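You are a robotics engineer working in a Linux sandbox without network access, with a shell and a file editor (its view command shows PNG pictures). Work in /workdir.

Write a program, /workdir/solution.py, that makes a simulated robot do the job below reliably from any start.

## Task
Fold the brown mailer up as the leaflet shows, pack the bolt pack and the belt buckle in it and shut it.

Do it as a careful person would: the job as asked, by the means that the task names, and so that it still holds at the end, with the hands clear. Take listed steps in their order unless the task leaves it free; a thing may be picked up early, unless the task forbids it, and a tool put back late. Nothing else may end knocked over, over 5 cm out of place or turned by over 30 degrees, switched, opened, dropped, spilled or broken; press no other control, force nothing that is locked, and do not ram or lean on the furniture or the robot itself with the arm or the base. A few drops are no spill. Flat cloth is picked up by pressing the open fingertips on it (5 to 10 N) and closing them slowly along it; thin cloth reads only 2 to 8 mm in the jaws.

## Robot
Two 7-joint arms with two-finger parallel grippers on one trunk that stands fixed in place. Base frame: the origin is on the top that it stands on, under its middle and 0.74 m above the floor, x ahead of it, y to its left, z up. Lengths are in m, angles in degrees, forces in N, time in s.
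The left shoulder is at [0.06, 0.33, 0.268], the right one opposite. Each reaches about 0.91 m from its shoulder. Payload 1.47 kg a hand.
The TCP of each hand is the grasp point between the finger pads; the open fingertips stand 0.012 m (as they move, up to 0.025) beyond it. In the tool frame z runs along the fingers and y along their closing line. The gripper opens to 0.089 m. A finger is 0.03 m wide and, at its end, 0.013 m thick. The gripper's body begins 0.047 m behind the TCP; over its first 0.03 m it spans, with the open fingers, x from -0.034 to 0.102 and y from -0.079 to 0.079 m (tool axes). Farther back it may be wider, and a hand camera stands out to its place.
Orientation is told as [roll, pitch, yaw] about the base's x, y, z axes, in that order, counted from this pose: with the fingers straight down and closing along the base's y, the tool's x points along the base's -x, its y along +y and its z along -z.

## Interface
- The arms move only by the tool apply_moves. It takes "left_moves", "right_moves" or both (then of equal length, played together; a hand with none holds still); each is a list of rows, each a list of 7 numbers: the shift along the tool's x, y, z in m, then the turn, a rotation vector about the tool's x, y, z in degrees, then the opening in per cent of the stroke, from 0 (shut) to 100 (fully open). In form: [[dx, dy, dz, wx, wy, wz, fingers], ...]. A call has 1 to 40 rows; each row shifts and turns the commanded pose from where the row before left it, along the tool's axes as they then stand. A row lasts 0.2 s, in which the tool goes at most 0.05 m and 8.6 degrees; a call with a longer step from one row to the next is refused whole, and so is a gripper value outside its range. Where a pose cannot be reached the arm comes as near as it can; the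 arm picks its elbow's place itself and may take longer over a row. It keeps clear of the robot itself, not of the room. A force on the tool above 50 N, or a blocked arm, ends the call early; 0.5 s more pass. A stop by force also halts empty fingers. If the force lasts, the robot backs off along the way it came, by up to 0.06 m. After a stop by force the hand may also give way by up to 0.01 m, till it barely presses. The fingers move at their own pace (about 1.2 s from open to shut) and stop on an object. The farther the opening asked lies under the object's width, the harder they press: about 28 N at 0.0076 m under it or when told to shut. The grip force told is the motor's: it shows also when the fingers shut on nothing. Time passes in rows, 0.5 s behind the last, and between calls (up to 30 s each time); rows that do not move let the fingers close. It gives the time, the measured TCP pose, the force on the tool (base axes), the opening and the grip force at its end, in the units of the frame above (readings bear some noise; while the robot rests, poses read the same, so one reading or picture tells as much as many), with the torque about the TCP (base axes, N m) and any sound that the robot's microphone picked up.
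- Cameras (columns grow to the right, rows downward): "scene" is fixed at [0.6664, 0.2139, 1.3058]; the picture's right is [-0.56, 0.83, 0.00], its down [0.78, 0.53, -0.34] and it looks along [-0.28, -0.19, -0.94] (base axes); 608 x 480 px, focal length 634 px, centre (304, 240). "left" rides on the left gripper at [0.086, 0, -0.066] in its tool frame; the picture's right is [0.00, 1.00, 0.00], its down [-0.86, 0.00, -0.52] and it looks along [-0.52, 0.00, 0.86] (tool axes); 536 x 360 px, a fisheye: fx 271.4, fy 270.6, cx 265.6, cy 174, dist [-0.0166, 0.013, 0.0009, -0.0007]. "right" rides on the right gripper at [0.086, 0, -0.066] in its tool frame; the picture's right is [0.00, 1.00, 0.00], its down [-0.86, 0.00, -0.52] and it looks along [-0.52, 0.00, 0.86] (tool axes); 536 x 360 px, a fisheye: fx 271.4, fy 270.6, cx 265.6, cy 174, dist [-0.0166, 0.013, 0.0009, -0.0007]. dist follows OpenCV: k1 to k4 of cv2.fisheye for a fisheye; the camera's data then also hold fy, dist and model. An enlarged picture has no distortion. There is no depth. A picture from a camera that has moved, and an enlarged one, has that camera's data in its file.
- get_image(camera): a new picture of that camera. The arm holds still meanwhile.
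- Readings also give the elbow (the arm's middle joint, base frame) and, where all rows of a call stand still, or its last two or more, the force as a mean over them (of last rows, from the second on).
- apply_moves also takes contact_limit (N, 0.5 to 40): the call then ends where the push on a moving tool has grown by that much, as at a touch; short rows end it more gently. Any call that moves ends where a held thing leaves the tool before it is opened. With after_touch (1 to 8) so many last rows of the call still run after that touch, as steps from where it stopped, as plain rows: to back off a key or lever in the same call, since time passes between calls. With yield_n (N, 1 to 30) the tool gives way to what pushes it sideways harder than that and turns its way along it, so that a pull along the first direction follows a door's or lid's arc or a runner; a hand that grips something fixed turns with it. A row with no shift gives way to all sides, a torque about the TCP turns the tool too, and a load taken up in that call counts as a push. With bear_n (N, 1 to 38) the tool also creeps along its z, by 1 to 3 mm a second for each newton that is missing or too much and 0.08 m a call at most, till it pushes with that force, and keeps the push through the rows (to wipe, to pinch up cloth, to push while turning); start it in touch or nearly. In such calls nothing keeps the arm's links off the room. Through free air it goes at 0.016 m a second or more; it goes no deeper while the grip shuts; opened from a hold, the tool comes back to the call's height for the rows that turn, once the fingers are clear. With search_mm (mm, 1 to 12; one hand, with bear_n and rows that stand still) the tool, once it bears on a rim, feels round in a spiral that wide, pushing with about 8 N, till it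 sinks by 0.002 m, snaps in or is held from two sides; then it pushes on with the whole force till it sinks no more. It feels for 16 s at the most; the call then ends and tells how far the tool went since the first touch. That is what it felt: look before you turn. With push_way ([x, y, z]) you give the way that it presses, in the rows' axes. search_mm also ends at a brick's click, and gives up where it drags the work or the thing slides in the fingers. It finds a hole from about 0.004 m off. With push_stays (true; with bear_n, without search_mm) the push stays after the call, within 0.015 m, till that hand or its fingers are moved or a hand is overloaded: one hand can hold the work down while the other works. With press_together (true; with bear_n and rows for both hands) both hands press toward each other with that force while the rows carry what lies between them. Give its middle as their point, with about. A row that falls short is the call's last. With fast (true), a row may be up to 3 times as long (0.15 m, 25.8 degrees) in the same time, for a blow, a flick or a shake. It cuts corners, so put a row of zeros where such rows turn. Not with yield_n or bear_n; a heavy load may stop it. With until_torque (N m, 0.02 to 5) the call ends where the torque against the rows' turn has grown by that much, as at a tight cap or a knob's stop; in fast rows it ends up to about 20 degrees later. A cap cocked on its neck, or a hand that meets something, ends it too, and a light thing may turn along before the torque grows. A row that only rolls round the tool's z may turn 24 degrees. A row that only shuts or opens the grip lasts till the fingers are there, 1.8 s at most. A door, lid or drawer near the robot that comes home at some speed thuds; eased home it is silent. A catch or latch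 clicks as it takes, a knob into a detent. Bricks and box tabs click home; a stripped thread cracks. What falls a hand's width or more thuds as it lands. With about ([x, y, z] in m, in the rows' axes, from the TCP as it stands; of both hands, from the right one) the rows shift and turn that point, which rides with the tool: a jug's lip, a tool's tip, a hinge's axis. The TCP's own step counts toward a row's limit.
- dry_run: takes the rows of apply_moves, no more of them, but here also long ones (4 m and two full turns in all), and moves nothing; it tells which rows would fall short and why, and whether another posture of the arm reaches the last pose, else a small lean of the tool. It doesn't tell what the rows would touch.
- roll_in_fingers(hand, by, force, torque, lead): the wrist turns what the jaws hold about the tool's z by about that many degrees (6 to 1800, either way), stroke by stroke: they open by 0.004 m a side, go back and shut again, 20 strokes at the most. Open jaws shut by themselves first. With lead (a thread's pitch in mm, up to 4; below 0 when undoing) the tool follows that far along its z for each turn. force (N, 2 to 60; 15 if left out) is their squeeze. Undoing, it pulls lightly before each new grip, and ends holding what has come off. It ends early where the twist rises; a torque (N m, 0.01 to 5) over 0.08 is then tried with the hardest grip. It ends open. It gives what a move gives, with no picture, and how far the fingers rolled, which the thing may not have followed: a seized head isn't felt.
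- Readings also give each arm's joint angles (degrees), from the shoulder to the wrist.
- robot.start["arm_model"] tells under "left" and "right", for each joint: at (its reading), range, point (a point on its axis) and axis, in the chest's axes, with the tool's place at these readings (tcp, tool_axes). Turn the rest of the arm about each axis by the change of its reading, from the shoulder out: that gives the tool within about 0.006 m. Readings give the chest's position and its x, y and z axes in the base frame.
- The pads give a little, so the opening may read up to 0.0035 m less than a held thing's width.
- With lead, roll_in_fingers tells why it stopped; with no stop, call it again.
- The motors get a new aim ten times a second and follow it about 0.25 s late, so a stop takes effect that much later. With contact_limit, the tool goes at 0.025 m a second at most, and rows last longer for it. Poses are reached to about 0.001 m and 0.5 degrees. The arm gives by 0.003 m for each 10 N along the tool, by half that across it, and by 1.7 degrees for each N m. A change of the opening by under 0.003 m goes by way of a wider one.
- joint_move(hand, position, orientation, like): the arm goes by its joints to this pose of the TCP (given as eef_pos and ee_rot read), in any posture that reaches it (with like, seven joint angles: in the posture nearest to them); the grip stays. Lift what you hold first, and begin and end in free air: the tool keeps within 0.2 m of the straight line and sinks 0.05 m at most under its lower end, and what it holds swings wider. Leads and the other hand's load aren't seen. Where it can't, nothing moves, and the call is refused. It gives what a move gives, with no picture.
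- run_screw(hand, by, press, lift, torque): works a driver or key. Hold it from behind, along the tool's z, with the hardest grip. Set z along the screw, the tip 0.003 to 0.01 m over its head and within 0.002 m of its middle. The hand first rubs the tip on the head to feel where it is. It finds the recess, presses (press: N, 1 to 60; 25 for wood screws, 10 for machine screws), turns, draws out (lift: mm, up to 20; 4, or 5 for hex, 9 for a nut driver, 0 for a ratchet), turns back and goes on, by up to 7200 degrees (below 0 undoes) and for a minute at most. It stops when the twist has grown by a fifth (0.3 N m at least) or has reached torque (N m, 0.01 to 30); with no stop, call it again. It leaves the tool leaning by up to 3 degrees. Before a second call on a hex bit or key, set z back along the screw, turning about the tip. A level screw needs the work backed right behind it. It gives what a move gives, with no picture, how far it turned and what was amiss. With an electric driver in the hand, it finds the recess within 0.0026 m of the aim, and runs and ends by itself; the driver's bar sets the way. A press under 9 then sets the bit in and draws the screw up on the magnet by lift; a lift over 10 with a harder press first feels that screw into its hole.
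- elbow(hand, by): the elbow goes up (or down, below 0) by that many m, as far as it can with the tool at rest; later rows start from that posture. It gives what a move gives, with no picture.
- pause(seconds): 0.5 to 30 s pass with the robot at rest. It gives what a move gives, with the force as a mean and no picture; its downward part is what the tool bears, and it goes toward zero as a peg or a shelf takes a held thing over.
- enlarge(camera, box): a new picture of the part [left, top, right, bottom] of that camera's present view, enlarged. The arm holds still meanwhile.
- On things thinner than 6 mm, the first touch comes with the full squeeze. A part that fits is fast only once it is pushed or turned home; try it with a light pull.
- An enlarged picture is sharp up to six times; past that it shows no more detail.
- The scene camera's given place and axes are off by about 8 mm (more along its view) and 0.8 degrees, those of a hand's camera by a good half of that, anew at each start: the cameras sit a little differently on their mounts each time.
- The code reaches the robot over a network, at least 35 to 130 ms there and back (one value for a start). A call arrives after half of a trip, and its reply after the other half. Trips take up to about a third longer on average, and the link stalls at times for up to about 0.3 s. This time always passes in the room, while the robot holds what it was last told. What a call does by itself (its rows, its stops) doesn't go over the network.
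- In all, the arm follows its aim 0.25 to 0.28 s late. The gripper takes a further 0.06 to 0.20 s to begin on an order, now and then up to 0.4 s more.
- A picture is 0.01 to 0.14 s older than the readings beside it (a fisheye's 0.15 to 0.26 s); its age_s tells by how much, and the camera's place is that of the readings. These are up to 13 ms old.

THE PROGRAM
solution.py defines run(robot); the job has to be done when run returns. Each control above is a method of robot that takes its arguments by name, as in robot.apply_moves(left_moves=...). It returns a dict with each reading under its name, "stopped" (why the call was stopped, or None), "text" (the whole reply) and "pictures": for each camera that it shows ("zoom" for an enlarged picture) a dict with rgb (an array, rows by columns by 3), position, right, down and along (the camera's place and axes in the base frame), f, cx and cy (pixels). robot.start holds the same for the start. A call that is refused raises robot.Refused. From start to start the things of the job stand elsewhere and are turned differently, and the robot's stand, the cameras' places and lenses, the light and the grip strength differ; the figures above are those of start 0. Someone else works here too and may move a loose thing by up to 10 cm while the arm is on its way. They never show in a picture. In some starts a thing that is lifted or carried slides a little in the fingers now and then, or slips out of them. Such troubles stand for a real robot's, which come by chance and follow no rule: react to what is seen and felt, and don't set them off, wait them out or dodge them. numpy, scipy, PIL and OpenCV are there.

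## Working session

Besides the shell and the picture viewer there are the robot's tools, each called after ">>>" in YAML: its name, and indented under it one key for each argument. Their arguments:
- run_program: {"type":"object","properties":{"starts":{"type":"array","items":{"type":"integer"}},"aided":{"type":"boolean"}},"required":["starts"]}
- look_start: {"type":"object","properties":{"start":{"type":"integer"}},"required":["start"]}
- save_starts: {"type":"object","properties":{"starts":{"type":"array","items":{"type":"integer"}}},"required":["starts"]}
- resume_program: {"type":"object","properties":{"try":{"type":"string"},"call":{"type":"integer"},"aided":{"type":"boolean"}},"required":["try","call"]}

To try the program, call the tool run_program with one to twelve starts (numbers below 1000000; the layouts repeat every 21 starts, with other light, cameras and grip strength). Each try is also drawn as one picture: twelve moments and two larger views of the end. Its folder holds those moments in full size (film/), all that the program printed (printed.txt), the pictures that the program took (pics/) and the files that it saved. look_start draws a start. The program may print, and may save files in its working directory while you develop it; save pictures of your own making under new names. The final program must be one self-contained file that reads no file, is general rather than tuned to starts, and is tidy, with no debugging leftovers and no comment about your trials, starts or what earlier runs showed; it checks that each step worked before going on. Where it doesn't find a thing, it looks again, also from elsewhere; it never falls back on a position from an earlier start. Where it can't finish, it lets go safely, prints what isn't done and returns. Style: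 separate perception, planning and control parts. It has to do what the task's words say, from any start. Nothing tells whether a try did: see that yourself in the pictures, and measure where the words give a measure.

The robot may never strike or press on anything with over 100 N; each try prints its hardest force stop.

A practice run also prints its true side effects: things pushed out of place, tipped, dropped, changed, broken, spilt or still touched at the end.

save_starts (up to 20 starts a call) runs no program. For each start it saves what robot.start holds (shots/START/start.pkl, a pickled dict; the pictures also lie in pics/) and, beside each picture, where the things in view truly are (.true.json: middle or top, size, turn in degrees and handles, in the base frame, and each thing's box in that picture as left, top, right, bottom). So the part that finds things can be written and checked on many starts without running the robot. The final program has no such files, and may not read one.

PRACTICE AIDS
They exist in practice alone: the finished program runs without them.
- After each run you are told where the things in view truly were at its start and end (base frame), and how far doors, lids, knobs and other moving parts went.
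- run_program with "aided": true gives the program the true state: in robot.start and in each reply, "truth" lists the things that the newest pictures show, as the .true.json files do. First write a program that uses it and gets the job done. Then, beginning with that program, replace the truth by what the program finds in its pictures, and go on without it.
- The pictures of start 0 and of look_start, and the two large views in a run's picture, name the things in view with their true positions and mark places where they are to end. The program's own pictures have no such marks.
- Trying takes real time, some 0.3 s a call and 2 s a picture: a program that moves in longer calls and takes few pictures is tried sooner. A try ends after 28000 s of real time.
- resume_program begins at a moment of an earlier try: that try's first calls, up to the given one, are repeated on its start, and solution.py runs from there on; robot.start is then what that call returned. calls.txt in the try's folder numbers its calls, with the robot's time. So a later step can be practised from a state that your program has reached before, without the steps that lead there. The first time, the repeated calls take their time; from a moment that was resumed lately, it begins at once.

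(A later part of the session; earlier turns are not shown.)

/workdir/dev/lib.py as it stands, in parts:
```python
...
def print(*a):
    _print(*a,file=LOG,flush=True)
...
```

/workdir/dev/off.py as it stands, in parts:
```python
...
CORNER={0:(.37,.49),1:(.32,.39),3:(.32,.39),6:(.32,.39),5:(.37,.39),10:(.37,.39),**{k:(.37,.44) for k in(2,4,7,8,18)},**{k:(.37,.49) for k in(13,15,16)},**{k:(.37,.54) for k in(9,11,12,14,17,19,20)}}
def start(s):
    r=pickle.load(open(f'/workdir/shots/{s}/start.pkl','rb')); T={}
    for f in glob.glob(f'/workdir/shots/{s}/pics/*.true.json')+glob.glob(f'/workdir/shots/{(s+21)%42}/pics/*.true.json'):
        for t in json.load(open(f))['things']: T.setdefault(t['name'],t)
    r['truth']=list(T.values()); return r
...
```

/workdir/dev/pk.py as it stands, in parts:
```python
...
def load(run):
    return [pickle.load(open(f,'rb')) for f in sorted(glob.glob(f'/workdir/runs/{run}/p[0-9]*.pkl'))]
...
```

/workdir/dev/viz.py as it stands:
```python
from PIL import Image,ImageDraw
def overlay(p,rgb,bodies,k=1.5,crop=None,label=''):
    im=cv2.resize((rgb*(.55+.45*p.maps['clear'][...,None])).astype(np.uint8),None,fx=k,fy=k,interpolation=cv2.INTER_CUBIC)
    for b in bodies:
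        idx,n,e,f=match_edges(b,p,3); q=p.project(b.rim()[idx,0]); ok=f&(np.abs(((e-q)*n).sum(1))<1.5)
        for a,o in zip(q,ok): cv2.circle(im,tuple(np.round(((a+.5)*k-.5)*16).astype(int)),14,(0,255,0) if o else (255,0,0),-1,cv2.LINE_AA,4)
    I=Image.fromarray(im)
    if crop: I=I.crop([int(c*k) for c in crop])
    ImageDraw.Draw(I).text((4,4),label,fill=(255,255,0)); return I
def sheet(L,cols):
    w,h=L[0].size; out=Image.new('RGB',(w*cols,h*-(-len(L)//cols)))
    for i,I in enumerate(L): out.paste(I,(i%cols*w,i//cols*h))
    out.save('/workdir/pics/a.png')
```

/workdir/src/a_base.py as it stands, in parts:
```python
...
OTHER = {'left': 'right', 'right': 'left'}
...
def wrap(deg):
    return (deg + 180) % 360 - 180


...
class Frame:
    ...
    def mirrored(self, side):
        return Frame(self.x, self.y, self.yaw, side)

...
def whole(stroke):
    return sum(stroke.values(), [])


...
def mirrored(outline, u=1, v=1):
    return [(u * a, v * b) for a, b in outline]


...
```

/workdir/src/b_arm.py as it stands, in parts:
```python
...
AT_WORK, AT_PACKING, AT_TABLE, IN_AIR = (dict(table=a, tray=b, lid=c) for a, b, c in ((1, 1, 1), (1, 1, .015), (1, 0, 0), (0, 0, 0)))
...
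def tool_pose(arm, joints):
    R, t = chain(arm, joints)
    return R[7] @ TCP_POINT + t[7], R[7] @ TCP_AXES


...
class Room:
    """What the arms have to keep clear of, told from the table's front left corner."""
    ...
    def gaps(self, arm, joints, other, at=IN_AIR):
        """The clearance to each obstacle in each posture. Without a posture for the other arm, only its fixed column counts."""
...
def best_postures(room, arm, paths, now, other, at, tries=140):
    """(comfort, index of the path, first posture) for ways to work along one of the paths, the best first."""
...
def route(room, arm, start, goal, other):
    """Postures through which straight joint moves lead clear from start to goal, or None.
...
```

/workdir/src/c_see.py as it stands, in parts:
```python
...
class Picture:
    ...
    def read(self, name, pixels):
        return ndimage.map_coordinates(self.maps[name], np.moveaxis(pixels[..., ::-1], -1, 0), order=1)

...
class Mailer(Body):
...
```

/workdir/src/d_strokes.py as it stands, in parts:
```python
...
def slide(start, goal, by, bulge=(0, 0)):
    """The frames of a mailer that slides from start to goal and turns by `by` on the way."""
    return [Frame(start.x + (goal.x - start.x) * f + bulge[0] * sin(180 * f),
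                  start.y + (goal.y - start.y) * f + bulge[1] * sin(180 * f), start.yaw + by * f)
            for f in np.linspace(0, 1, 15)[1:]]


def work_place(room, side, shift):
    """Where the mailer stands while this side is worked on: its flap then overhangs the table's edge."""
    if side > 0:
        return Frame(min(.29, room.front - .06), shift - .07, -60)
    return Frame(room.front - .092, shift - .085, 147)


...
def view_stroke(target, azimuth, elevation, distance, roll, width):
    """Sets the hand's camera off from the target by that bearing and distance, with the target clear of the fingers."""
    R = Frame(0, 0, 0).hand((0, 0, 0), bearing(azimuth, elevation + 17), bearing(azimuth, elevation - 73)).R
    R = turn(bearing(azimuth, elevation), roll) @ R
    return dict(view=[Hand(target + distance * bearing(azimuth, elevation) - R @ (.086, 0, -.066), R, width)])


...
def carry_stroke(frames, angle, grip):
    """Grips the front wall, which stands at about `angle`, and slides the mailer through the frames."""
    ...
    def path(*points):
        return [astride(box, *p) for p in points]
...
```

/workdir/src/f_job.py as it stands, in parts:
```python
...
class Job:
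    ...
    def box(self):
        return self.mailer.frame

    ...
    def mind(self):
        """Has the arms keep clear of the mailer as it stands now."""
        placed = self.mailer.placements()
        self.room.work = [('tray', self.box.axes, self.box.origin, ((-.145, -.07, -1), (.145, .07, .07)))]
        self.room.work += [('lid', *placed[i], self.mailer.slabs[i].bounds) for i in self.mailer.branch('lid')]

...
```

```bash
cd /workdir; sed -n 118,150p runs/055_start42/log.txt | cut -c1-200; cat > dev/t70.py <<'EOF'
exec(open('/workdir/dev/pk.py').read())
r=start(14); q0=np.array(r['left_joint angles']); print(q0, r['left_eef_pos'])
D=load('055_start56'); d=D[4]; print(d['reading']['left_joint angles'], d['reading']['left_eef_pos'])
q0=np.array(d['reading']['left_joint angles'],float)
room=Room(.369,.541); other=np.array([-4,-16,-1,128,0,68,-4.])
target=np.array((.22,.11,0))
views=[view_stroke(target,0,73,.38,0,.089)]
b=best_postures(room,'left',[whole(v) for v in views],q0,other,IN_AIR)
for c,i,q in b[:4]: print(round(c,3),q.round())
w=route(room,'left',q0,b[0][2],other)
for q in [q0]+w: print(q.round(), tool_pose('left',q)[0].round(3), room.gaps('left',q,other).T.round(3))
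EOF
export OMP_NUM_THREADS=1 OPENBLAS_NUM_THREADS=1; python3 dev/t70.py
```

```text
  t225 r prepare pictures<find_mailer [-73  47  96 118  -7  78 -98]
   fit p20 mailer 0.00 
   fit p20 mailer 0.00 
   fit p20 mailer 0.00 
   fit p20 mailer 0.00 
   fit p20 mailer 0.35 
   fit p20 mailer 0.40 
  t229 r prepare pictures<find_mailer [ -90   69  123  142  -29   72 -107]
   fit p21 mailer 0.00 
   fit p21 mailer 0.00 
   fit p21 mailer 0.00 
   fit p21 mailer 0.00 
   fit p21 mailer 0.00 
   fit p21 mailer 0.00 
  t232 r prepare pictures<find_mailer [ -76   82  104  122  -33   86 -147]
   fit p22 mailer 0.00 
   fit p22 mailer 0.00 
   fit p22 mailer 0.00 
   fit p22 mailer 0.00 
   fit p22 mailer 0.00 
   fit p22 mailer 0.00 
  t236 r prepare pictures<find_mailer [ -22   62   87   73  -28  111 -110]
   fit p23 mailer 0.00 
   fit p23 mailer 0.00 
   fit p23 mailer 0.00 
   fit p23 mailer 0.00 
   fit p23 mailer 0.00 
   fit p23 mailer 0.00 
  t242 r prepare pictures<find_mailer [-77  92 138 156 -52  84 -37]
   fit p24 mailer 0.00 
   fit p24 mailer 0.00 
   fit p24 mailer 0.00 
   fit p24 mailer 0.00 
[-27.  -17.   10.3 123.4   3.1  73.3 161.9] [0.4386, 0.4335, 0.2923]
[48.4, -41.7, -88.1, 87.1, 138.2, -93.4, -42.1] [0.1312, 0.7241, 0.3194]
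0.04 [ 31. -40.  14. 138.   9.  80.  40.]
0.04 [ 30. -40.  14. 138.   9.  80.  40.]
0.04 [ 32. -39.  13. 138.   8.  80.  41.]
0.04 [ 34. -39.  12. 139.   7.  80.  42.]
[ 48. -42. -88.  87. 138. -93. -42.] [[0.131 0.724 0.319]] [[ 0.039  0.099 -0.012 -0.008  0.076  0.194  0.094  0.805  0.371  0.462  0.382  0.285  0.327  0.949  0.216  0.066  0.437]]
[ 58. -44. -94.  68. 137. -77. -45.] [[0.196 0.839 0.353]] [[0.076 0.126 0.028 0.003 0.045 0.22  0.107 0.824 0.39  0.474 0.43  0.338 0.441 1.055 0.259 0.104 0.449]]
[ 33. -28. -93.  96.  78.  19. -16.] [[0.286 0.968 0.531]] [[0.046 0.081 0.155 0.103 0.078 0.17  0.097 0.759 0.32  0.442 0.598 0.374 0.61  1.192 0.227 0.227 0.422]]
[-102.  -70.   26.  153.  110.  -50.   28.] [[-0.074  0.515  0.534]] [[0.095 0.111 0.165 0.109 0.116 0.195 0.152 0.467 0.023 0.206 0.461 0.262 0.311 0.762 0.094 0.156 0.247]]
[-99. -81.  43. 144.  85. -37.  43.] [[0.172 0.472 0.702]] [[0.031 0.334 0.242 0.241 0.032 0.342 0.149 0.441 0.021 0.164 0.593 0.223 0.42  0.79  0.103 0.176 0.219]]
[-89. -57.  72. 117.  58.  25.  42.] [[0.653 0.347 0.446]] [[0.342 0.446 0.37  0.383 0.4   0.324 0.123 0.482 0.067 0.25  0.46  0.304 0.507 0.762 0.163 0.227 0.257]]
[ 31. -40.  14. 138.   9.  80.  40.] [[0.245 0.11  0.297]] [[0.131 0.173 0.168 0.15  0.134 0.179 0.074 0.524 0.16  0.22  0.344 0.226 0.218 0.389 0.155 0.191 0.29 ]]
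```

View /workdir/runs/055_start56/film/01_38s.png

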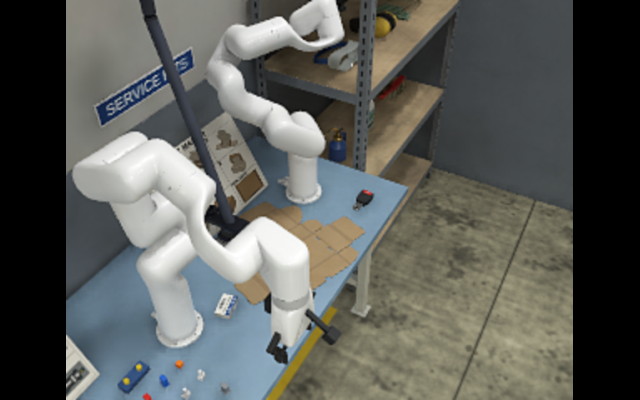

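View /workdir/runs/055_start56/film/00_0s.png

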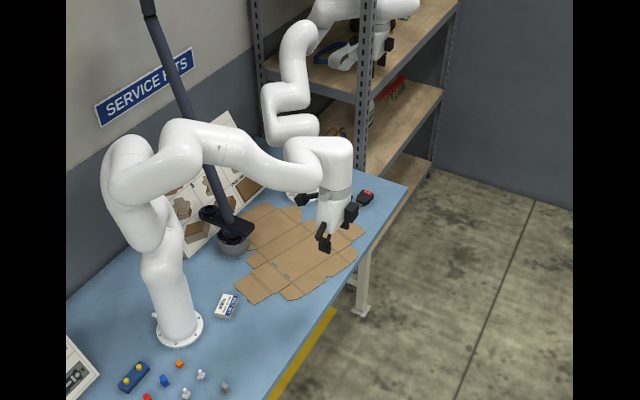

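```bash
cd /workdir; cat > dev/t71.py <<'EOF'
exec(open('/workdir/dev/pk.py').read())
for f in sorted(glob.glob('/workdir/shots/*/start.pkl'),key=lambda f:int(f.split('/')[-2])):
    r=pickle.load(open(f,'rb')); s=int(f.split('/')[-2]); room=Room(*CORNER[s%21])
    L,R=(np.array(r[a+'_joint angles'],float) for a in OTHER)
    print(s,s%21,np.round(r['left_eef_pos'],2),L.round().astype(int),'%.3f'%room.gaps('left',L,R).min(),'|',np.round(r['right_eef_pos'],2),R.round().astype(int),'%.3f'%room.gaps('right',R,L).min())
for run in sorted(glob.glob('/workdir/runs/05[45]_start*')):
    f=run+'/p01.pkl'
    if os.path.exists(f):
        r=pickle.load(open(f,'rb'))['reading']; s=int(run.split('start')[1]); room=Room(*CORNER[s%21]); L=np.array(r['left_joint angles'],float)
        print(s,s%21,np.round(r['left_eef_pos'],2),L.round().astype(int),np.round(r['left_ee_rot']),'%.3f'%room.gaps('left',L,None).min())
EOF
export OMP_NUM_THREADS=1 OPENBLAS_NUM_THREADS=1; python3 dev/t71.py
```

```text
0 0 [0.41 0.22 0.28] [  37  -24  -17  130   -7   72 -156] 0.024 | [ 0.44 -0.16  0.23] [  84  -19  -54  127  -17   66 -141] 0.121
1 1 [ 0.39 -0.03  0.34] [  44    2    4   97    0   81 -132] 0.036 | [ 0.07 -0.73  0.34] [-88 -15  -1 114   0  81  91] 0.096
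2 2 [0.52 0.09 0.26] [   4   10   25  101   -4   70 -150] 0.040 | [ 0.42 -0.27  0.31] [  86  -46  -53  122  -35   90 -137] 0.088
3 3 [ 0.55 -0.01  0.25] [  17   26   23   81  -10   75 -139] 0.066 | [ 0.07 -0.73  0.29] [-89 -15   0 123   0  72  91] 0.066
4 4 [0.39 0.05 0.32] [  35  -10    4  113    1   76 -141] 0.024 | [ 0.18 -0.71  0.29] [-72 -15   0 122   0  73 108] 0.132
5 5 [0.46 0.05 0.21] [  16    5   20  114   -2   61 -144] 0.000 | [ 0.16 -0.72  0.26] [-75 -14   0 127   0  67 104] 0.102
6 6 [ 0.46 -0.08  0.29] [  35   19   14   83   -5   78 -131] 0.075 | [ 0.07 -0.73  0.24] [-90 -14   1 129   0  64  91] 0.062
7 7 [0.38 0.09 0.34] [  42  -15   -4  114   -1   81 -142] 0.010 | [ 0.56 -0.36  0.24] [ 104  -40  -88  105  -41   80 -154] 0.126
8 8 [0.38 0.09 0.31] [  49  -16  -11  120   -3   76 -141] 0.001 | [ 0.35 -0.17  0.34] [  62  -32  -25  124  -13   85 -138] 0.102
9 9 [0.42 0.49 0.3 ] [-29 -17   5 123   2  74 155] 0.096 | [0.46 0.02 0.34] [  34   11    8   85   -2   84 -138] 0.138
10 10 [0.52 0.1  0.24] [  26    8    0  105    0   66 -154] -0.002 | [ 0.18 -0.71  0.26] [-71 -14  -1 127   0  68 108] 0.127
11 11 [0.38 0.26 0.3 ] [  48  -34  -28  132  -16   80 -152] 0.028 | [ 0.45 -0.09  0.23] [  28   -2    3  118    0   64 -149] 0.150
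12 12 [0.26 0.81 0.33] [ 47 -28 -95  90 -28  88 132] 0.009 | [0.39 0.03 0.33] [  43    2    5   97    0   81 -132] 0.122
13 13 [0.41 0.22 0.33] [  37  -24  -16  123   -6   80 -157] 0.027 | [ 0.44 -0.14  0.28] [  58  -11  -29  119   -6   70 -148] 0.103
14 14 [0.44 0.43 0.29] [-27 -17  10 123   3  73 162] 0.109 | [ 0.39 -0.04  0.28] [  37   -8    4  117    0   71 -140] 0.123
15 15 [0.44 0.14 0.29] [  40  -11  -13  118   -2   73 -152] 0.050 | [ 0.42 -0.2   0.3 ] [  81  -33  -48  124  -24   80 -138] 0.091
16 16 [0.17 0.71 0.32] [-40 -18 -29 117  -9  78 114] -0.010 | [ 0.5  -0.06  0.27] [   6    9   28  101   -5   71 -145] 0.200
17 17 [0.3  0.79 0.35] [  1  33 -89  86  33  93  94] 0.039 | [0.46 0.02 0.29] [  32   11   10   94   -2   75 -138] 0.141
18 18 [0.37 0.13 0.3 ] [  40  -22   -6  126   -2   76 -145] -0.001 | [ 0.55 -0.35  0.27] [ 100  -33  -85  106  -34   79 -157] 0.141
19 19 [0.35 0.3  0.34] [  54  -44  -31  130  -21   90 -150] -0.001 | [ 0.39 -0.04  0.29] [  38   -7    3  114    0   73 -139] 0.122
20 20 [0.12 0.73 0.39] [-73 -14  -7 105  -2  89 100] -0.011 | [ 0.5  -0.01  0.27] [  17   13   22   95   -5   73 -140] 0.180
21 0 [0.4  0.22 0.26] [  37  -23  -17  133   -7   69 -156] 0.024 | [ 0.43 -0.18  0.27] [  82  -27  -50  126  -22   74 -139] 0.110
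22 1 [ 0.52 -0.03  0.28] [  28   22   13   80   -5   78 -139] 0.073 | [ 0.07 -0.73  0.31] [-87 -15  -2 119   0  76  92] 0.076
23 2 [0.44 0.13 0.25] [  43   -8  -15  121   -2   66 -151] 0.008 | [ 0.42 -0.29  0.31] [  84  -50  -52  124  -37   92 -137] 0.077
24 3 [ 0.46 -0.01  0.31] [  25   10   17   92   -3   78 -138] 0.051 | [ 0.07 -0.73  0.32] [-87 -15  -1 118   0  77  92] 0.081
25 4 [0.48 0.1  0.29] [  23    0    6  106    0   73 -151] 0.034 | [ 0.18 -0.71  0.23] [-58 -14 -13 130  -3  63 111] 0.129
26 5 [0.46 0.04 0.27] [  28    4    8  106    0   71 -144] 0.003 | [ 0.16 -0.72  0.3 ] [-75 -15  -1 121   0  74 104] 0.108
27 6 [ 0.46 -0.02  0.24] [  30   12   12  100   -3   68 -137] 0.059 | [ 0.07 -0.73  0.32] [-87 -15  -1 118   0  77  92] 0.081
28 7 [0.46 0.08 0.25] [  28   -1    4  115    0   66 -148] 0.036 | [ 0.41 -0.22  0.32] [  78  -35  -45  123  -24   84 -139] 0.107
29 8 [0.36 0.14 0.33] [  41  -24   -8  123   -3   81 -145] -0.002 | [ 0.47 -0.33  0.27] [  71  -28  -59  121  -25   76 -158] 0.106
30 9 [0.38 0.33 0.32] [  43  -38  -32  130  -19   84 -160] 0.021 | [0.52 0.01 0.27] [  19   20   21   85   -7   76 -139] 0.174
31 10 [0.38 0.08 0.34] [  17  -15   18  113    4   81 -147] -0.004 | [ 0.4  -0.23  0.34] [  77  -38  -43  121  -25   88 -139] 0.112
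32 11 [0.37 0.28 0.31] [  52  -40  -31  132  -19   84 -151] 0.006 | [ 0.39 -0.06  0.33] [  36  -10    4  111    1   79 -141] 0.123
33 12 [0.26 0.81 0.28] [-135   40   92   97  -41   86  140] 0.031 | [ 0.52 -0.    0.27] [  17   19   23   87   -8   75 -140] 0.180
34 13 [0.41 0.21 0.25] [  51  -22  -28  132  -11   68 -151] 0.002 | [ 0.38 -0.09  0.33] [  46  -15   -7  116   -2   78 -141] 0.104
35 14 [0.13 0.72 0.36] [-35 -20 -37 111 -12  85 111] -0.006 | [0.46 0.01 0.33] [  30    9   11   89   -2   82 -139] 0.146
36 15 [0.43 0.17 0.29] [  29  -15   -5  121   -1   74 -156] 0.053 | [ 0.43 -0.27  0.34] [  88  -45  -53  116  -34   94 -138] 0.038
37 16 [0.21 0.82 0.3 ] [ -7  39 -92  94  39  89  79] -0.010 | [ 0.39 -0.04  0.32] [  36   -9    4  111    1   77 -140] 0.123
38 17 [0.29 0.79 0.27] [-128   56  101   97  -55   95  154] -0.044 | [ 0.46 -0.04  0.24] [  23    5   13  110   -1   66 -143] 0.163
39 18 [0.37 0.13 0.33] [  40  -21   -6  120   -2   81 -145] 0.000 | [ 0.38 -0.27  0.32] [  72  -46  -41  129  -28   89 -139] 0.068
23 2 [0.44 0.13 0.25] [  43   -8  -15  121   -2   66 -151] [0. 0. 0.] 0.008
24 3 [ 0.46 -0.01  0.31] [  25   10   17   92   -3   78 -138] [0. 0. 0.] 0.051
25 4 [0.48 0.1  0.29] [  23    0    6  106    0   73 -151] [0. 0. 0.] 0.034
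27 6 [ 0.46 -0.02  0.24] [  30   12   12  100   -3   68 -137] [0. 0. 0.] 0.059
28 7 [0.46 0.08 0.25] [  28   -1    4  115    0   66 -148] [0. 0. 0.] 0.036
29 8 [0.36 0.14 0.33] [  41  -24   -8  123   -3   81 -145] [0. 0. 0.] -0.002
31 10 [0.38 0.08 0.34] [  17  -15   18  113    4   81 -147] [0. 0. 0.] -0.004
32 11 [0.37 0.28 0.31] [  52  -40  -31  132  -19   84 -151] [0. 0. 0.] 0.006
34 13 [0.41 0.21 0.25] [  51  -22  -28  132  -11   68 -151] [0. 0. 0.] 0.002
36 15 [0.43 0.17 0.29] [  29  -15   -5  121   -1   74 -156] [0. 0. 0.] 0.053
37 16 [0.21 0.82 0.3 ] [ -7  39 -92  94  39  89  79] [0. 0. 0.] -0.010
38 17 [0.29 0.79 0.27] [-128   56  101   97  -55   95  154] [0. 0. 0.] -0.044
42 0 [0.41 0.22 0.28] [  51  -25  -28  130  -12   73 -151] [0. 0. 0.] -0.004
43 1 [ 0.39 -0.04  0.28] [  44    3    4  106    0   72 -132] [0. 0. 0.] 0.040
45 3 [ 0.46 -0.05  0.21] [  36   17    9   98   -3   65 -134] [0. 0. 0.] 0.072
48 6 [ 0.46 -0.02  0.29] [  31   10   11   94   -2   76 -138] [0. 0. 0.] 0.055
49 7 [0.44 0.15 0.27] [  40  -12  -13  122   -3   70 -152] [0. 0. 0.] 0.005
50 8 [0.37 0.12 0.32] [  39  -20   -4  121   -1   79 -145] [0. 0. 0.] 0.004
54 12 [0.1  0.73 0.39] [-66 -14 -15 104  -4  90  99] [0. 0. 0.] -0.006
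56 14 [0.13 0.72 0.32] [ 48 -42 -88  87 138 -93 -42] [0. 0. 0.] -0.012
58 16 [0.21 0.82 0.29] [ -6  39 -91  95  39  87  80] [0. 0. 0.] -0.014
60 18 [0.44 0.15 0.29] [  40  -12  -13  120   -3   72 -152] [0. 0. 0.] 0.005
61 19 [0.42 0.38 0.27] [-49 -28  34 132  16  72 157] [0. 0. 0.] 0.111
62 20 [0.12 0.73 0.38] [-70 -14  -9 107  -2  87 101] [0. 0. 0.] -0.017
```

```bash
cd /workdir; cat > dev/t70.py <<'EOF'
exec(open('/workdir/dev/pk.py').read())
D=load('055_start56')
q0=np.array(D[4]['reading']['left_joint angles'],float); other=np.array(D[5]['reading']['right_joint angles'],float)
s=pickle.load(open(sorted(glob.glob('/workdir/runs/055_start56/s01_*'))[0],'rb')); room=Room(*s['room']); print(s['room'],other)
views=[view_stroke(np.array((.22,.11,0)),0,73,.38,0,s['aim']['left'][2])]
b=best_postures(room,'left',[whole(v) for v in views],q0,other,IN_AIR)
w=[q0]+route(room,'left',q0,b[0][2],other)
for a,q in zip(w,w[1:]):
    L=np.linspace(a,q,40); G=room.gaps('left',L,other)
    print(q.round(), tool_pose('left',q)[0].round(3), G.min(1).round(3))
EOF
export OMP_NUM_THREADS=1 OPENBLAS_NUM_THREADS=1; python3 dev/t70.py; cat runs/055_start56/printed.txt | cut -c1-300; ls runs/055_start56 | grep -v pkl
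```

```text
(0.3689953834632865, 0.5406374694951295) [ -3.7 -16.2  -0.7 128.1  -0.1  68.2  -4.2]
[ 58. -44. -94.  68. 137. -77. -45.] [[0.196 0.839 0.353]] [ 0.04   0.099 -0.012 -0.008  0.045  0.194  0.094  0.805  0.371  0.462  0.383  0.285  0.327  0.949  0.216  0.066  0.437]
[-12. -37. -53. 117.  59.  17.   5.] [[0.201 0.867 0.566]] [0.046 0.035 0.022 0.003 0.027 0.103 0.065 0.678 0.244 0.375 0.43  0.338 0.441 1.055 0.194 0.104 0.4  ]
[-102.  -52.  -12.  144.   94.   20.   28.] [[-0.106  0.704  0.541]] [0.046 0.039 0.166 0.096 0.042 0.092 0.064 0.49  0.037 0.269 0.479 0.318 0.412 0.924 0.134 0.226 0.278]
[-137.  -92.   19.  160.  100.  -21.   54.] [[-0.112  0.422  0.602]] [0.132 0.023 0.166 0.096 0.057 0.118 0.135 0.459 0.02  0.206 0.479 0.181 0.339 0.729 0.082 0.198 0.233]
[-113.  -82.   56.  106.   96.  -36.   69.] [[0.426 0.338 0.767]] [0.043 0.119 0.195 0.171 0.042 0.16  0.192 0.489 0.108 0.177 0.501 0.181 0.339 0.729 0.082 0.178 0.26 ]
[-72. -18.  45. 109.   6.  48.  90.] [[0.561 0.538 0.441]] [0.151 0.289 0.296 0.273 0.158 0.292 0.137 0.489 0.072 0.177 0.452 0.219 0.475 0.789 0.198 0.178 0.26 ]
[ 31. -40.  14. 138.   9.  80.  40.] [[0.245 0.11  0.297]] [0.13  0.173 0.167 0.15  0.134 0.179 0.071 0.525 0.16  0.22  0.344 0.226 0.218 0.389 0.155 0.191 0.29 ]
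Trouble in looking round: the left arm was stopped on its way: stopped (left hand): the force on the tool passed its limit at 53 N (the readings are from after the stop); the commanded pose is now the measured one
The mailer is folded, packed and shut.
calls.txt
film
film.png
log.txt
pics
printed.txt
solution.py
```

```bash
cd /workdir; sed -n 150,175p runs/055_start42/log.txt | cut -c1-200; ls runs/055_start42/film; grep -n " 2[01][0-9]\.[0-9] s" runs/055_start42/calls.txt
```

```text
   fit p24 mailer 0.00 
   fit p24 mailer 0.00 
   fit p24 mailer 0.00 
 SEEN p24 [  0.2963  -0.0491 -60.5835] err [174.3  53.9 -37.6] fw=66/64 bw=78/97 l=-35/-66 rbe=0/-15 lbe=0/-51 the mailer is not found
  t247 r prepare pictures<find_mailer [ -57   89  117  116  -46  100 -122]
   fit p25 mailer 0.00 
   fit p25 mailer 0.00 
   fit p25 mailer 0.00 
   fit p25 mailer 0.00 
   fit p25 mailer 0.00 
   fit p25 mailer 0.00 
  t250 r prepare pictures<find_mailer [ -30   78  111   88  -46  114 -147]
   fit p26 mailer 0.00 
   fit p26 mailer 0.00 
   fit p26 mailer 0.00 
   fit p26 mailer 0.00 
   fit p26 mailer 0.00 
   fit p26 mailer 0.00 
  t254 r prepare pictures<find_mailer [-75  91 124 139 -47  88 -90]
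   fit p27 mailer 0.00 
   fit p27 mailer 0.00 
   fit p27 mailer 0.00 
   fit p27 mailer 0.00 
   fit p27 mailer 0.00 
   fit p27 mailer 0.75 
 SEEN p27 [  0.1231  -0.103  -23.6473] err [ 1.1  0.  -0.6] fw=63/64 bw=87/97 l=-34/-66 rbe=0/-15 lbe=0/-51 
00_0s.png
01_38s.png
02_79s.png
03_116s.png
04_168s.png
05_233s.png
06_295s.png
07_417s.png
08_585s.png
09_729s.png
10_855s.png
11_969s.png
101:101 200.6 s apply_moves
102:102 202.0 s apply_moves
103:103 204.9 s joint_move
104:104 206.2 s joint_move
105:105 208.7 s joint_move
106:106 209.7 s joint_move
107:107 210.8 s pause
108:108 210.9 s get_image
109:109 212.4 s joint_move
110:110 215.8 s joint_move
111:111 218.0 s joint_move
112:112 219.1 s joint_move
```

```bash
cd /workdir; cat src/d_strokes.py
```

```text
# ====================================================================== planning: the strokes
# A stroke is a dict of paths of the hand, in the order of their use. It is laid out in the mailer's frame for the
# side at +u; a mirrored frame gives the other side.

def slant(deg):
    """The direction in the v-z plane that rises by `deg` from +v."""
    return np.array([0, cos(deg), sin(deg)])


def on_front_wall(u, angle, reach):
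    return np.array([u, -HALF_DEPTH, CARD / 2]) + reach * slant(180 - angle)


def on_lid(u, wall, lid, reach):
    """A point of the lid; `wall` and `lid` are the rise of the back wall and of the lid."""
    return np.array([u, HALF_DEPTH, CARD / 2]) + WALL * slant(wall) + reach * slant(lid)


def slide(start, goal, by, bulge=(0, 0)):
    """The frames of a mailer that slides from start to goal and turns by `by` on the way."""
    return [Frame(start.x + (goal.x - start.x) * f + bulge[0] * sin(180 * f),
                  start.y + (goal.y - start.y) * f + bulge[1] * sin(180 * f), start.yaw + by * f)
            for f in np.linspace(0, 1, 15)[1:]]


def work_place(room, side, shift):
    """Where the mailer stands while this side is worked on: its flap then overhangs the table's edge."""
    if side > 0:
        return Frame(min(.29, room.front - .06), shift - .07, -60)
    return Frame(room.front - .092, shift - .085, 147)


def way_round(room, box, items):
    """The shift of the work places and the bulge of the slide to the first, such that the card keeps clear of the items."""
    outline = np.array([(*point, 0) for panel in PANELS.values() for a, b in zip(panel[3], panel[3][1:])
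                        for point in np.linspace(a, b, 5)])
    low = outline[(np.abs(outline[:, 1]) < .12) & (outline[:, 0] < 0)]

    def merit(shift, bulge):
        first = work_place(room, 1, shift)
        swept = [frame.to_base(outline) for frame in slide(box, first, -((box.yaw - first.yaw) % 360), bulge)[3:]]
        swept = np.concatenate(swept + [work_place(room, -1, shift).to_base(low)])
        gap = min(np.linalg.norm(swept - item.frame.origin, axis=1).min() - item.size[0] / 2 for item in items)
        return min(gap, .025) - .2 * shift - .02 * np.linalg.norm(np.subtract(bulge, (.06, -.02)))
    return max(((shift, (x, y)) for shift in (0, .02, .04, .06) for x in (.03, .06) for y in (-.05, -.02, .01)), key=lambda w: merit(*w))


def parking(arm, width):
    return [Frame(0, 0, 0).hand((.45, -handedness(arm) * y, .25), UP, U, width) for y in (.36, .28)]


def view_stroke(target, azimuth, elevation, distance, roll, width):
    """Sets the hand's camera off from the target by that bearing and distance, with the target clear of the fingers."""
    R = Frame(0, 0, 0).hand((0, 0, 0), bearing(azimuth, elevation + 17), bearing(azimuth, elevation - 73)).R
    R = turn(bearing(azimuth, elevation), roll) @ R
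    return dict(view=[Hand(target + distance * bearing(azimuth, elevation) - R @ (.086, 0, -.066), R, width)])


def pinch_place(room, box):
    """Where the flat blank has to lie for its front wall to be pinched."""
    return Frame(room.front - .066, np.clip(box.y, -.12, .05), np.clip(box.yaw, 35, 50))


def drag_stroke(room, box, goal, u):
    """Sets the open fingertips on the flat blank at u and draws it towards the goal, as far as they stay over the table.

    The blank turns with fingers on a side wall; with fingers on its floor it only slides."""
    by = wrap(goal.yaw - box.yaw) if u else 0
    beyond = max(0, Frame(goal.x, goal.y, box.yaw + by).to_base(u * U)[0] - room.front + .06)
    hands = [frame.hand((u, 0, .009), UP, U if u else V, STROKE)
             for frame in [box] + slide(box, Frame(goal.x - beyond, goal.y, 0), by)]
    return dict(approach=[hands[0].backed(.11), hands[0]], drag=hands)


def stroke_end(frame, path):
    """Where a thing ends that follows the hand along a level path."""
    spin = path[-1].R @ path[0].R.T
    x, y, _ = path[-1].p + spin @ (frame.origin - path[0].p)
    return Frame(x, y, frame.yaw + np.degrees(np.arctan2(spin[1, 0], spin[0, 0])))


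def front_wall_stroke(box, skew, angle):
    """Pinches the front wall where it overhangs the table, and folds it from `angle` to well past upright."""
    def pinch(angle, width=0.):
        along = slant(180 - angle)
        return box.hand(on_front_wall(.06, angle, .036), along * cos(skew) + U * sin(skew), U * cos(skew) - along * sin(skew), width)
    start = pinch(angle, .03)
    return dict(approach=[start.backed(.06).shifted(.1 * UP), start.backed(.06), start],
                fold=[pinch(a) for a in np.linspace(angle, 130, 14)],
                ease=[pinch(a) for a in range(120, 79, -10)],
                leave=[pinch(80, .03), pinch(80, .03).backed(.09)])


def holder(box, angle, width=0., u=-.046, reach=.028, lean=22):
    """The hand that holds the mailer by its front wall and leans away from the side that is worked on."""
    return box.hand(on_front_wall(u, angle, reach), slant(180 - angle) * cos(lean) - U * sin(lean), -U, width)


def carry_stroke(frames, angle, grip):
    """Grips the front wall, which stands at about `angle`, and slides the mailer through the frames."""
    start = holder(frames[0], 86, .05, **grip).shifted(frames[0].axes @ (0, -.04 * cos(angle), 0))
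    end = holder(frames[-1], 86, .04, **grip)
    return dict(approach=[start.backed(.07), start],
                carry=[holder(frame, 90, **grip) for frame in frames],
                leave=[holder(frames[-1], 86, **grip), end, end.backed(.08)])


def lid_stroke(box, start, **ways):
    """Pinches the lid's wing and leads the back wall and the lid from `start` through these pairs of their angles."""
    def pinch(angles, width=0.):
        return box.hand(on_lid(.108, *angles, .072), U, slant(angles[1]), width)
    first, last = pinch(start, .04), pinch(ways['ease'][-1], .04)
    return dict(approach=[first.backed(.05).shifted(.08 * UP), first.backed(.05), first],
                **{name: [pinch(angles) for angles in way] for name, way in ways.items()}, leave=[last, last.backed(.06)])


def back_wall_stroke(box, wall, lid):
    """Folds the back wall as far as it goes, by way of the lid."""
    return lid_stroke(box, (wall, lid), lift=np.linspace((wall, lid), (70, 70), 8),
                      fold=[(a, 75) for a in (80, 90, 100, 110, 120, 130, 140, 148, 154)],
                      ease=[(140, 73), (125, 68), (105, 62), (88, 55)])


def lid_tilt_stroke(box, wall, lid, upright):
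    """Sets the back wall and the lid upright, or lays the lid back. The lid's crease springs back by about 28 degrees."""
    end, past = ((90, 88), (90, 118)) if upright else ((wall, wall - 38), (wall, wall - 66))
    return lid_stroke(box, (wall, lid), fold=np.linspace((wall, lid), past, 9), ease=np.linspace(past, end, 4))


def ear_stroke(box, out):
    """Sweeps the front (out = -1) or back (out = 1) ear round with the shut fingers, far past square."""
    def paddle(angle):
        rise, roll, swing = 36, 0, 0
        if out > 0:
            rise, roll = np.interp(angle, (50, 110), (29, 36)), np.interp(angle, (40, 80), (30, 0))
            swing = np.interp(angle, (0, 50, 100), (0, -15, 0))
        along, outward = bearing(-out * angle, 0), bearing(out * (90 - angle), 0)
        aim = bearing(swing, rise), slant(90 - roll)
        R = Frame(0, 0, 0).hand((0, 0, 0), *aim).R
        clear = CARD / 2 + .015 * abs(outward @ R[:, 0]) + .008 * abs(outward @ R[:, 1])
        return box.hand(np.array([.09, out * HALF_DEPTH, .022 if out > 0 else .034]) + .038 * along + clear * outward, *aim)
    start = paddle(0).shifted(box.axes @ (0, out * .022, 0))
    return dict(approach=[start.shifted(box.axes @ (.07, 0, .05 * (out < 0))), start.shifted(box.axes @ (.05, 0, 0)), start],
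                fold=[paddle(a) for a in (0, 20, 40, 60, 80, 100, 120, 135, 160 if out > 0 else 153)],
                leave=[paddle(120), paddle(90), paddle(90).shifted(box.axes @ (.075, 0, .01))])


def astride(box, u, z, pitch=90, width=.034):
    """The hand astride the side wall, told by the tip of its inner finger."""
    middle = np.array([u, 0, z]) - width / 2 * bearing(0, pitch + 90)
    return box.hand(middle, bearing(0, pitch) - np.interp(pitch, (45, 65), (0, .2)) * V, -V, width)


def wall_grip(box, z, width):
    return astride(box, .09 - width / 2, z, 90, width)


def side_wall_stroke(box, bent):
    """Scoops the side flap up, rolls it over the ears, and squeezes and draws its tabs into the floor's slots.

    A flap that is bent already is taken from above. The fingertip slides only under a light load, or it would curl."""
    def scoop(angle, pitch, width=0., reach=.112):
        u, _, z = np.array([.0933, 0, CARD / 2]) + reach * bearing(0, angle) + .01 * bearing(0, angle - 90)
        return astride(box, u, z, pitch, width)

    def path(*points):
        return [astride(box, *p) for p in points]
    if bent:
        start = dict(approach=path((.14, .15, 50, .085), (.085, .078, 50, .085)),
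                     lift=path((.036, .09, 50, .085), *np.linspace((.036, .09, 50, .085), (.077, .074, 60, .028), 12)))
    else:
        start = dict(approach=path((.26, .08, 42, 0), (.25, -.025, 42, 0), (.207, -.025, 42, 0)),
                     lift=[scoop(a, 42) for a in range(0, 61, 10)] + [scoop(75, 45, .034, .1), scoop(90, 55, .034, .082)]
                     + path((.092, .079, 62), (.083, .073, 65, .028)))
    return dict(**start, crease=path((.079, .066, 65, .022), (.081, .06, 65, .018)),
                ease=path((.081, .069, 62, .022), (.077, .073, 56, .028)),
                roll=path((.072, .071, 55, .034), (.068, .067, 55, .04), (.065, .058, 58, .04), (.063, .046, 68, .038),
                          (.063, .032, 85), (.064, .022)),
                squeeze=path((.072, .022, 90, .025), (.078, .024, 90, .019)) + [wall_grip(box, .029, .009), wall_grip(box, .033, .002)],
                draw=[wall_grip(box, .018, .002)],
                release=[wall_grip(box, .022, .002), wall_grip(box, .022, .03), wall_grip(box, .085, .03)],
                press=path((.086, .085, 90, 0), (.086, .07, 90, 0), (.086, .055, 90, 0)),
                leave=path((.086, .1, 90, 0)))


def turn_stroke(box, frames):
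    """Carries the mailer by its finished side wall."""
    def grip(frame, z=.04, width=0.):
        return frame.mirrored(box.side).hand((.09, -.01, z), UP, -V, width)
    return dict(approach=[grip(box, .12, .03), grip(box, width=.03)],
                carry=[grip(box)] + [grip(f, .044) for f in frames] + [grip(frames[-1])],
                leave=[grip(frames[-1], width=.03), grip(frames[-1], .13, .03)])


def tuck_stroke(box, wall, lid):
    """Pinches the tuck flap's end and folds it a little past square; it has to stay springy to hold the lid."""
    def pinch(angle, width=0.):
        along = slant(lid + angle)
        return box.hand(on_lid(.057, wall, lid, LID) + .027 * along, U + .2 * along, along, width)
    return dict(approach=[pinch(0, .08).backed(.1), pinch(0, .08)],
                fold=[pinch(a) for a in range(0, 111, 10)],
                ease=[pinch(a) for a in (95, 80, 65)],
                leave=[pinch(65, .03), pinch(65, .03).backed(.1)])


def on_wing(wall, lid, angle, reach):
    """A point of the wing, and the direction in which the wing stands from its hinge."""
    across = U * cos(angle) + slant(lid + 90) * sin(angle)
    return on_lid(WING_HINGE, wall, lid, .066) + reach * across, across


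def wing_bend_stroke(box, wall, lid):
    """Pinches the wing and bends it up."""
    def pinch(angle, width=0.):
        return box.hand(*on_wing(wall, lid, angle, .028), slant(lid), width)
    return dict(approach=[pinch(0, .06).backed(.08), pinch(0, .06)],
                fold=[pinch(a) for a in range(0, 81, 10)],
                ease=[pinch(60), pinch(45)],
                leave=[pinch(45, .03), pinch(45, .03).backed(.06)])


def wing_squeeze_stroke(box, wall, lid, lower):
    """Sweeps the wing over with one finger and squeezes it against the lid, so that it stays folded.

    With `lower`, the same grip then tips the lid forwards."""
    def sweep(angle):
        tip = on_wing(wall, lid, angle, .04)[0] + .003 * on_wing(wall, lid, angle - 90, 0)[1]
        return box.hand(tip - .03 * slant(lid + 90), U, slant(lid), .052)

    def squeeze(rise, width=0.):
        tip = on_lid(.05, wall, rise, .066) + (.003 + .1 * width) * slant(rise + 90)
        return box.hand(tip, U + .3 * lower * slant(rise), slant(rise), width)
    rest = 125 if lower else lid
    return dict(approach=[sweep(15).backed(.05), sweep(15)],
                sweep=[sweep(a) for a in range(30, 141, 10)],
                squeeze=[squeeze(lid, .052), squeeze(lid)],
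                lower=[squeeze(a) for a in np.linspace(lid, 148, 11) if lower],
                leave=[squeeze(136)] * lower + [squeeze(rest), squeeze(rest, .04), squeeze(rest, .04).backed(.1)])


def item_grip(item, frame, level, lean, way):
    """The shut hand on an item at that frame and level. The wrist leans along its length; the camera is at the end `way`."""
    height = level + .35 * item.size[2] + .012 * abs(sin(lean))
    tip = item.grip - .006 * sin(lean), 0, height
    return frame.hand(tip, bearing(0, 90 - lean), way * bearing(0, -lean), item.size[1]).opened(0.)


def pick_stroke(item, lean, way):
    grip = item_grip(item, item.frame, item.level, lean, way)
    round_it = grip.opened(.056 if item.level else .074)
    return dict(approach=[round_it.backed(.1), round_it.backed(.035)], down=[round_it], lift=[grip.shifted(.02 * UP)])


def place_strokes(item, lean, way, box, goal, packed):
    """Ways to carry the picked item to the goal, turning either way round, and to set it down there.

    It goes low, except near the mailer. One that is packed comes in past the lid's wings, and is eased against the back
    wall to leave room for the tuck flap."""
    def carried(frame):
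        apart = box_gap(box.from_base(frame.origin), (-.095, -.06, 0), (.095, .06, 0))
        return item_grip(item, frame, np.interp(apart, (.09, .14), (.085, .035)), lean, way)
    u = np.clip(box.from_base(item.frame.origin)[0], -.19, .19)
    gates = [Frame(*box.to_base((u, v, 0))[:2], goal.yaw) for v in (-.005, -.05)] if packed else [goal]
    down = item_grip(item, goal, CARD * packed + .002, lean, way)
    rest = down.shifted(box.axes @ (0, .009 * packed, 0))
    free = rest.opened(item.size[1] + .007)
    by = wrap(goal.yaw - item.frame.yaw)
    return [dict(carry=[carried(frame) for frame in [item.frame] + slide(item.frame, gate, spin) + [goal]],
                 lower=[down], settle=[rest], leave=[free, free.shifted(.09 * UP)])
            for gate in gates for spin in (by, by - 360 * np.sign(by)) if abs(spin) < 290]


def free_spots(room, box, item, others):
    """Places on the table from where the item is easily packed, whichever way it lies."""
    front = min(.29, room.front - .065)
    spots = [(front, box.y + .27), (.21, box.y + .24), (front, box.y + .33), (front, box.y - .23), (front, box.y - .29)]
    return [spot for spot in spots if np.linalg.norm(spot - item.values[:2]) > .03
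            and all(np.linalg.norm(spot - other.values[:2]) > .12 for other in others)]


def shove_strokes(room, box, item, others):
    """Groups of ways to push an item that cannot be gripped, with the shut fingers; those towards a free spot come first."""
    def stroke(azimuth, back, camera):
        along = bearing(azimuth, 0)
        behind = ((item.frame.origin - item.rim()[:, 0]) @ along).max()
        first, last = (Frame(0, 0, 0).hand(item.frame.origin + (by - behind) * along + .009 * UP, back, camera) for by in (-.028, .07))
        return dict(approach=[first.shifted(.09 * UP)], down=[first], push=[last], leave=[last.shifted(.09 * UP - .01 * along)])

    def distance_left(azimuth):
        return cdist([item.values[:2] + .07 * bearing(azimuth, 0)[:2]], spots).min()
    spots = free_spots(room, box, item, others)
    azimuths = [a for a in item.frame.yaw + np.arange(0, 360, 30) if distance_left(a) < cdist([item.values[:2]], spots).min()]
    return [[stroke(a, back, bearing(a + spin, 0)) for back in (UP, bearing(a, 55), bearing(a - 70, 55), bearing(a + 70, 55))
             for spin in (0, 90, 180, 270)] for a in sorted(azimuths, key=distance_left)]


def backstop_stroke(box):
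    """Sets the open fingertips behind the back wall."""
    stop = box.hand((-.02, HALF_DEPTH + .006, .03), slant(18), -UP, .07)
    return dict(approach=[stop.backed(.06), stop], leave=[stop.backed(.08)])


def shut_stroke(box):
    """Straddles the ridge of lid and tuck flap, leads the flap in behind the front wall and presses the lid down."""
    def spanning(lid, clear, front, width):
        rear = on_lid(0, 89, lid, .05) + (CARD / 2 + clear) * slant(lid - 90)
        across = unit(front - rear)
        return box.hand((front - width / 2 * across) if front[2] > .07 else (rear + width / 2 * across), np.cross(across, U), U, width)

    def straddle(lid, tuck, clear, width):
        on_flap = on_lid(0, 89, lid, LID) + .036 * slant(lid + tuck) + CARD / 2 * slant(lid + tuck - 90)
        return spanning(lid, clear, on_flap, width)

    def press(lid):
        return spanning(lid, 0, np.array([0, -.06, .07]), .066)
    start = straddle(116, 52, .02, .085)
    return dict(approach=[start.backed(.06), start],
                lead=[straddle(*a) for a in ((125, 62, .02, .085), (133, 76, .014, .085), (139, 92, .008, .078),
                                             (144, 104, .004, .07), (149, 112, 0, .062), (154, 110, 0, .062), (158, 107, 0, .062))],
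                press=[press(164), press(173), press(179)],
                leave=[press(179).backed(.08)])
```

```bash
cd /workdir; cat > dev/t72.py <<'EOF'
exec(open('/workdir/dev/pk.py').read())
D=load('055_start42')
for k in (17,18): print(D[k]['reading']['t'],D[k]['reading']['left_joint angles'],D[k]['reading']['left_eef_pos'],D[k]['reading']['left_gripper_width'],D[k]['reading']['right_joint angles'],D[k]['mailer'])
s=pickle.load(open(sorted(glob.glob('/workdir/runs/055_start42/s04_*'))[0],'rb')); room=Room(*s['room'])
class J(Job):
    def __init__(s): pass
job=J(); job.mailer=Mailer(); job.mailer.values[:]=D[18]['mailer']; job.arms=type('A',(),{})(); job.arms.room=room; job.mind()
q0=np.array(D[17]['reading']['left_joint angles'],float); other=np.array([-88,51,118,122,-43,88,-135.])
goal=work_place(room,1,s['shift']); box=job.box; by=wrap(goal.yaw-box.yaw); print(goal.origin,goal.yaw,box.origin,box.yaw)
frames=[box]+slide(box,goal,by,(0,0)); st=carry_stroke([f.mirrored(1) for f in frames],min(job.mailer['front'],86),{})
b=best_postures(room,'left',[whole(st)],q0,other,AT_WORK)
for c,i,q in b[:3]: print(round(c,3),q.round())
w=[q0]+route(room,'left',q0,b[0][2],other)
for a,q in zip(w,w[1:]):
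    L=np.linspace(a,q,40); G=room.gaps('left',L,other)
    print(q.round(), tool_pose('left',q)[0].round(3), G.min(1).round(3)); print(tool_pose('left',L[::5])[0].round(3))
EOF
export OMP_NUM_THREADS=1 OPENBLAS_NUM_THREADS=1; python3 dev/t72.py
```

```text
210.8 [-54.6, -23.5, 43.2, 126.2, 16.8, 72.2, -19.2] [0.4503, 0.3607, 0.2704] 0.0556 [-70.1, 61.7, 107.9, 120.1, -25.2, 83.9, -141.8] [  0.2906  -0.053  -60.0918   0.      65.      78.9512 -34.9105   0.       0.       0.       0.       0.       0.       0.       0.       0.       0.       0.       0.       0.    ]
222.3 [-34.0, 71.1, 104.9, 153.3, -95.0, 73.9, -110.4] [0.2395, -0.0308, 0.1266] 0.0562 [-69.4, 61.5, 107.3, 119.4, -25.2, 83.5, -141.2] [  0.2963  -0.0491 -60.5835   0.      65.9485  78.154  -34.9982   0.       0.       0.       0.       0.       0.       0.       0.       0.       0.       0.       0.       0.    ]
[ 0.29 -0.05  0.  ] -60 [ 0.2963 -0.0491  0.    ] -60.58352059880852
0.035 [ -32.   70.  106.  157.  -90.   73. -110.]
0.035 [ -30.   76.  106.  157.  -92.   79. -110.]
0.03 [ -34.   65.  107.  157.  -88.   68. -110.]
[-21.  -8.  67. 114. -20.  75. -33.] [[0.416 0.062 0.283]] [0.121 0.255 0.218 0.193 0.149 0.278 0.129 0.571 0.161 0.311 0.297 0.195 0.178 0.093 0.054 0.167 0.098 0.317 0.406 0.166 0.194 0.148]
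[[0.45  0.36  0.27 ]
 [0.454 0.325 0.267]
 [0.456 0.29  0.265]
 [0.456 0.253 0.264]
 [0.454 0.216 0.265]
 [0.448 0.177 0.268]
 [0.44  0.136 0.272]
 [0.428 0.095 0.278]]
[ -23.   28.   99.  123.  -20.  104. -100.] [[0.188 0.085 0.211]] [0.097 0.269 0.169 0.144 0.164 0.3   0.166 0.442 0.08  0.101 0.197 0.11  0.075 0.051 0.044 0.126 0.059 0.181 0.284 0.105 0.166 0.148]
[[0.416 0.062 0.283]
 [0.386 0.059 0.254]
 [0.354 0.057 0.231]
 [0.322 0.057 0.215]
 [0.29  0.059 0.205]
 [0.259 0.064 0.2  ]
 [0.231 0.07  0.201]
 [0.205 0.078 0.205]]
[ -37.   61.  118.  136.  -70.   76. -122.] [[ 0.291 -0.045  0.245]] [0.034 0.348 0.064 0.084 0.19  0.407 0.197 0.442 0.08  0.101 0.202 0.104 0.069 0.091 0.102 0.149 0.091 0.181 0.259 0.105 0.166 0.187]
[[ 0.188  0.085  0.211]
 [ 0.205  0.075  0.2  ]
 [ 0.221  0.062  0.192]
 [ 0.236  0.045  0.188]
 [ 0.25   0.027  0.189]
 [ 0.262  0.007  0.195]
 [ 0.274 -0.013  0.207]
 [ 0.284 -0.031  0.225]]
[ -32.   70.  106.  157.  -90.   73. -110.] [[ 0.186 -0.018  0.115]] [0.034 0.384 0.06  0.084 0.23  0.393 0.185 0.44  0.069 0.044 0.137 0.042 0.013 0.088 0.117 0.142 0.091 0.193 0.227 0.059 0.203 0.188]
[[ 0.291 -0.045  0.245]
 [ 0.282 -0.043  0.225]
 [ 0.272 -0.041  0.207]
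 [ 0.26  -0.038  0.189]
 [ 0.247 -0.035  0.172]
 [ 0.233 -0.031  0.155]
 [ 0.217 -0.027  0.14 ]
 [ 0.2   -0.023  0.126]]
```

```bash
cd /workdir; cat >> dev/t72.py <<'EOF'
print('----')
rng=np.random.default_rng(1)
for k in range(14):
    o=other+rng.uniform(-.5,.5,7); job.mailer.values[:]=D[18]['mailer']
    b=best_postures(room,'left',[whole(st)],q0,o,AT_WORK)
    w=[q0]+route(room,'left',q0,b[0][2],o)
    print(len(w)-1,[q.round().astype(int).tolist() for q in w[1:]])
    if len(w)<=3:
        for a,q in zip(w,w[1:]):
            L=np.linspace(a,q,41); G=room.gaps('left',L,o)
            print('   ',G.min(1).round(3)); print(tool_pose('left',L[::5])[0].round(3).tolist())
EOF
export OMP_NUM_THREADS=1 OPENBLAS_NUM_THREADS=1; python3 dev/t72.py | sed -n '/----/,$p'
```

```text
----
4 [[-21, -8, 67, 114, -20, 75, -33], [-23, 28, 99, 123, -20, 104, -100], [-37, 61, 118, 136, -70, 76, -122], [-32, 70, 106, 157, -90, 73, -110]]
4 [[-21, -8, 67, 114, -20, 75, -33], [-23, 28, 99, 123, -20, 104, -100], [-37, 61, 118, 136, -70, 76, -122], [-32, 70, 106, 157, -90, 73, -110]]
4 [[-21, -8, 67, 114, -20, 75, -33], [-23, 28, 99, 123, -20, 104, -100], [-37, 61, 118, 136, -70, 76, -122], [-32, 70, 106, 157, -90, 73, -110]]
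4 [[-21, -8, 67, 114, -20, 75, -33], [-23, 28, 99, 123, -20, 104, -100], [-37, 61, 118, 136, -70, 76, -122], [-32, 70, 106, 157, -90, 73, -110]]
4 [[-21, -8, 67, 114, -20, 75, -33], [-23, 28, 99, 123, -20, 104, -100], [-37, 61, 118, 136, -70, 76, -122], [-32, 70, 106, 157, -90, 73, -110]]
4 [[-21, -8, 67, 114, -20, 75, -33], [-23, 28, 99, 123, -20, 104, -100], [-37, 61, 118, 136, -70, 76, -122], [-32, 70, 106, 157, -90, 73, -110]]
4 [[-21, -8, 67, 114, -20, 75, -33], [-23, 28, 99, 123, -20, 104, -100], [-37, 61, 118, 136, -70, 76, -122], [-32, 70, 106, 157, -90, 73, -110]]
4 [[-21, -8, 67, 114, -20, 75, -33], [-23, 28, 99, 123, -20, 104, -100], [-37, 61, 118, 136, -70, 76, -122], [-32, 70, 106, 157, -90, 73, -110]]
4 [[-21, -8, 67, 114, -20, 75, -33], [-23, 28, 99, 123, -20, 104, -100], [-37, 61, 118, 136, -70, 76, -122], [-32, 70, 106, 157, -90, 73, -110]]
4 [[-21, -8, 67, 114, -20, 75, -33], [-23, 28, 99, 123, -20, 104, -100], [-37, 61, 118, 136, -70, 76, -122], [-32, 70, 106, 157, -90, 73, -110]]
4 [[-21, -8, 67, 114, -20, 75, -33], [-23, 28, 99, 123, -20, 104, -100], [-37, 61, 118, 136, -70, 76, -122], [-32, 70, 106, 157, -90, 73, -110]]
4 [[-21, -8, 67, 114, -20, 75, -33], [-23, 28, 99, 123, -20, 104, -100], [-37, 61, 118, 136, -70, 76, -122], [-32, 70, 106, 157, -90, 73, -110]]
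4 [[-21, -8, 67, 114, -20, 75, -33], [-23, 28, 99, 123, -20, 104, -100], [-37, 61, 118, 136, -70, 76, -122], [-32, 70, 106, 157, -90, 73, -110]]
4 [[-21, -8, 67, 114, -20, 75, -33], [-23, 28, 99, 123, -20, 104, -100], [-37, 61, 118, 136, -70, 76, -122], [-32, 70, 106, 157, -90, 73, -110]]
```

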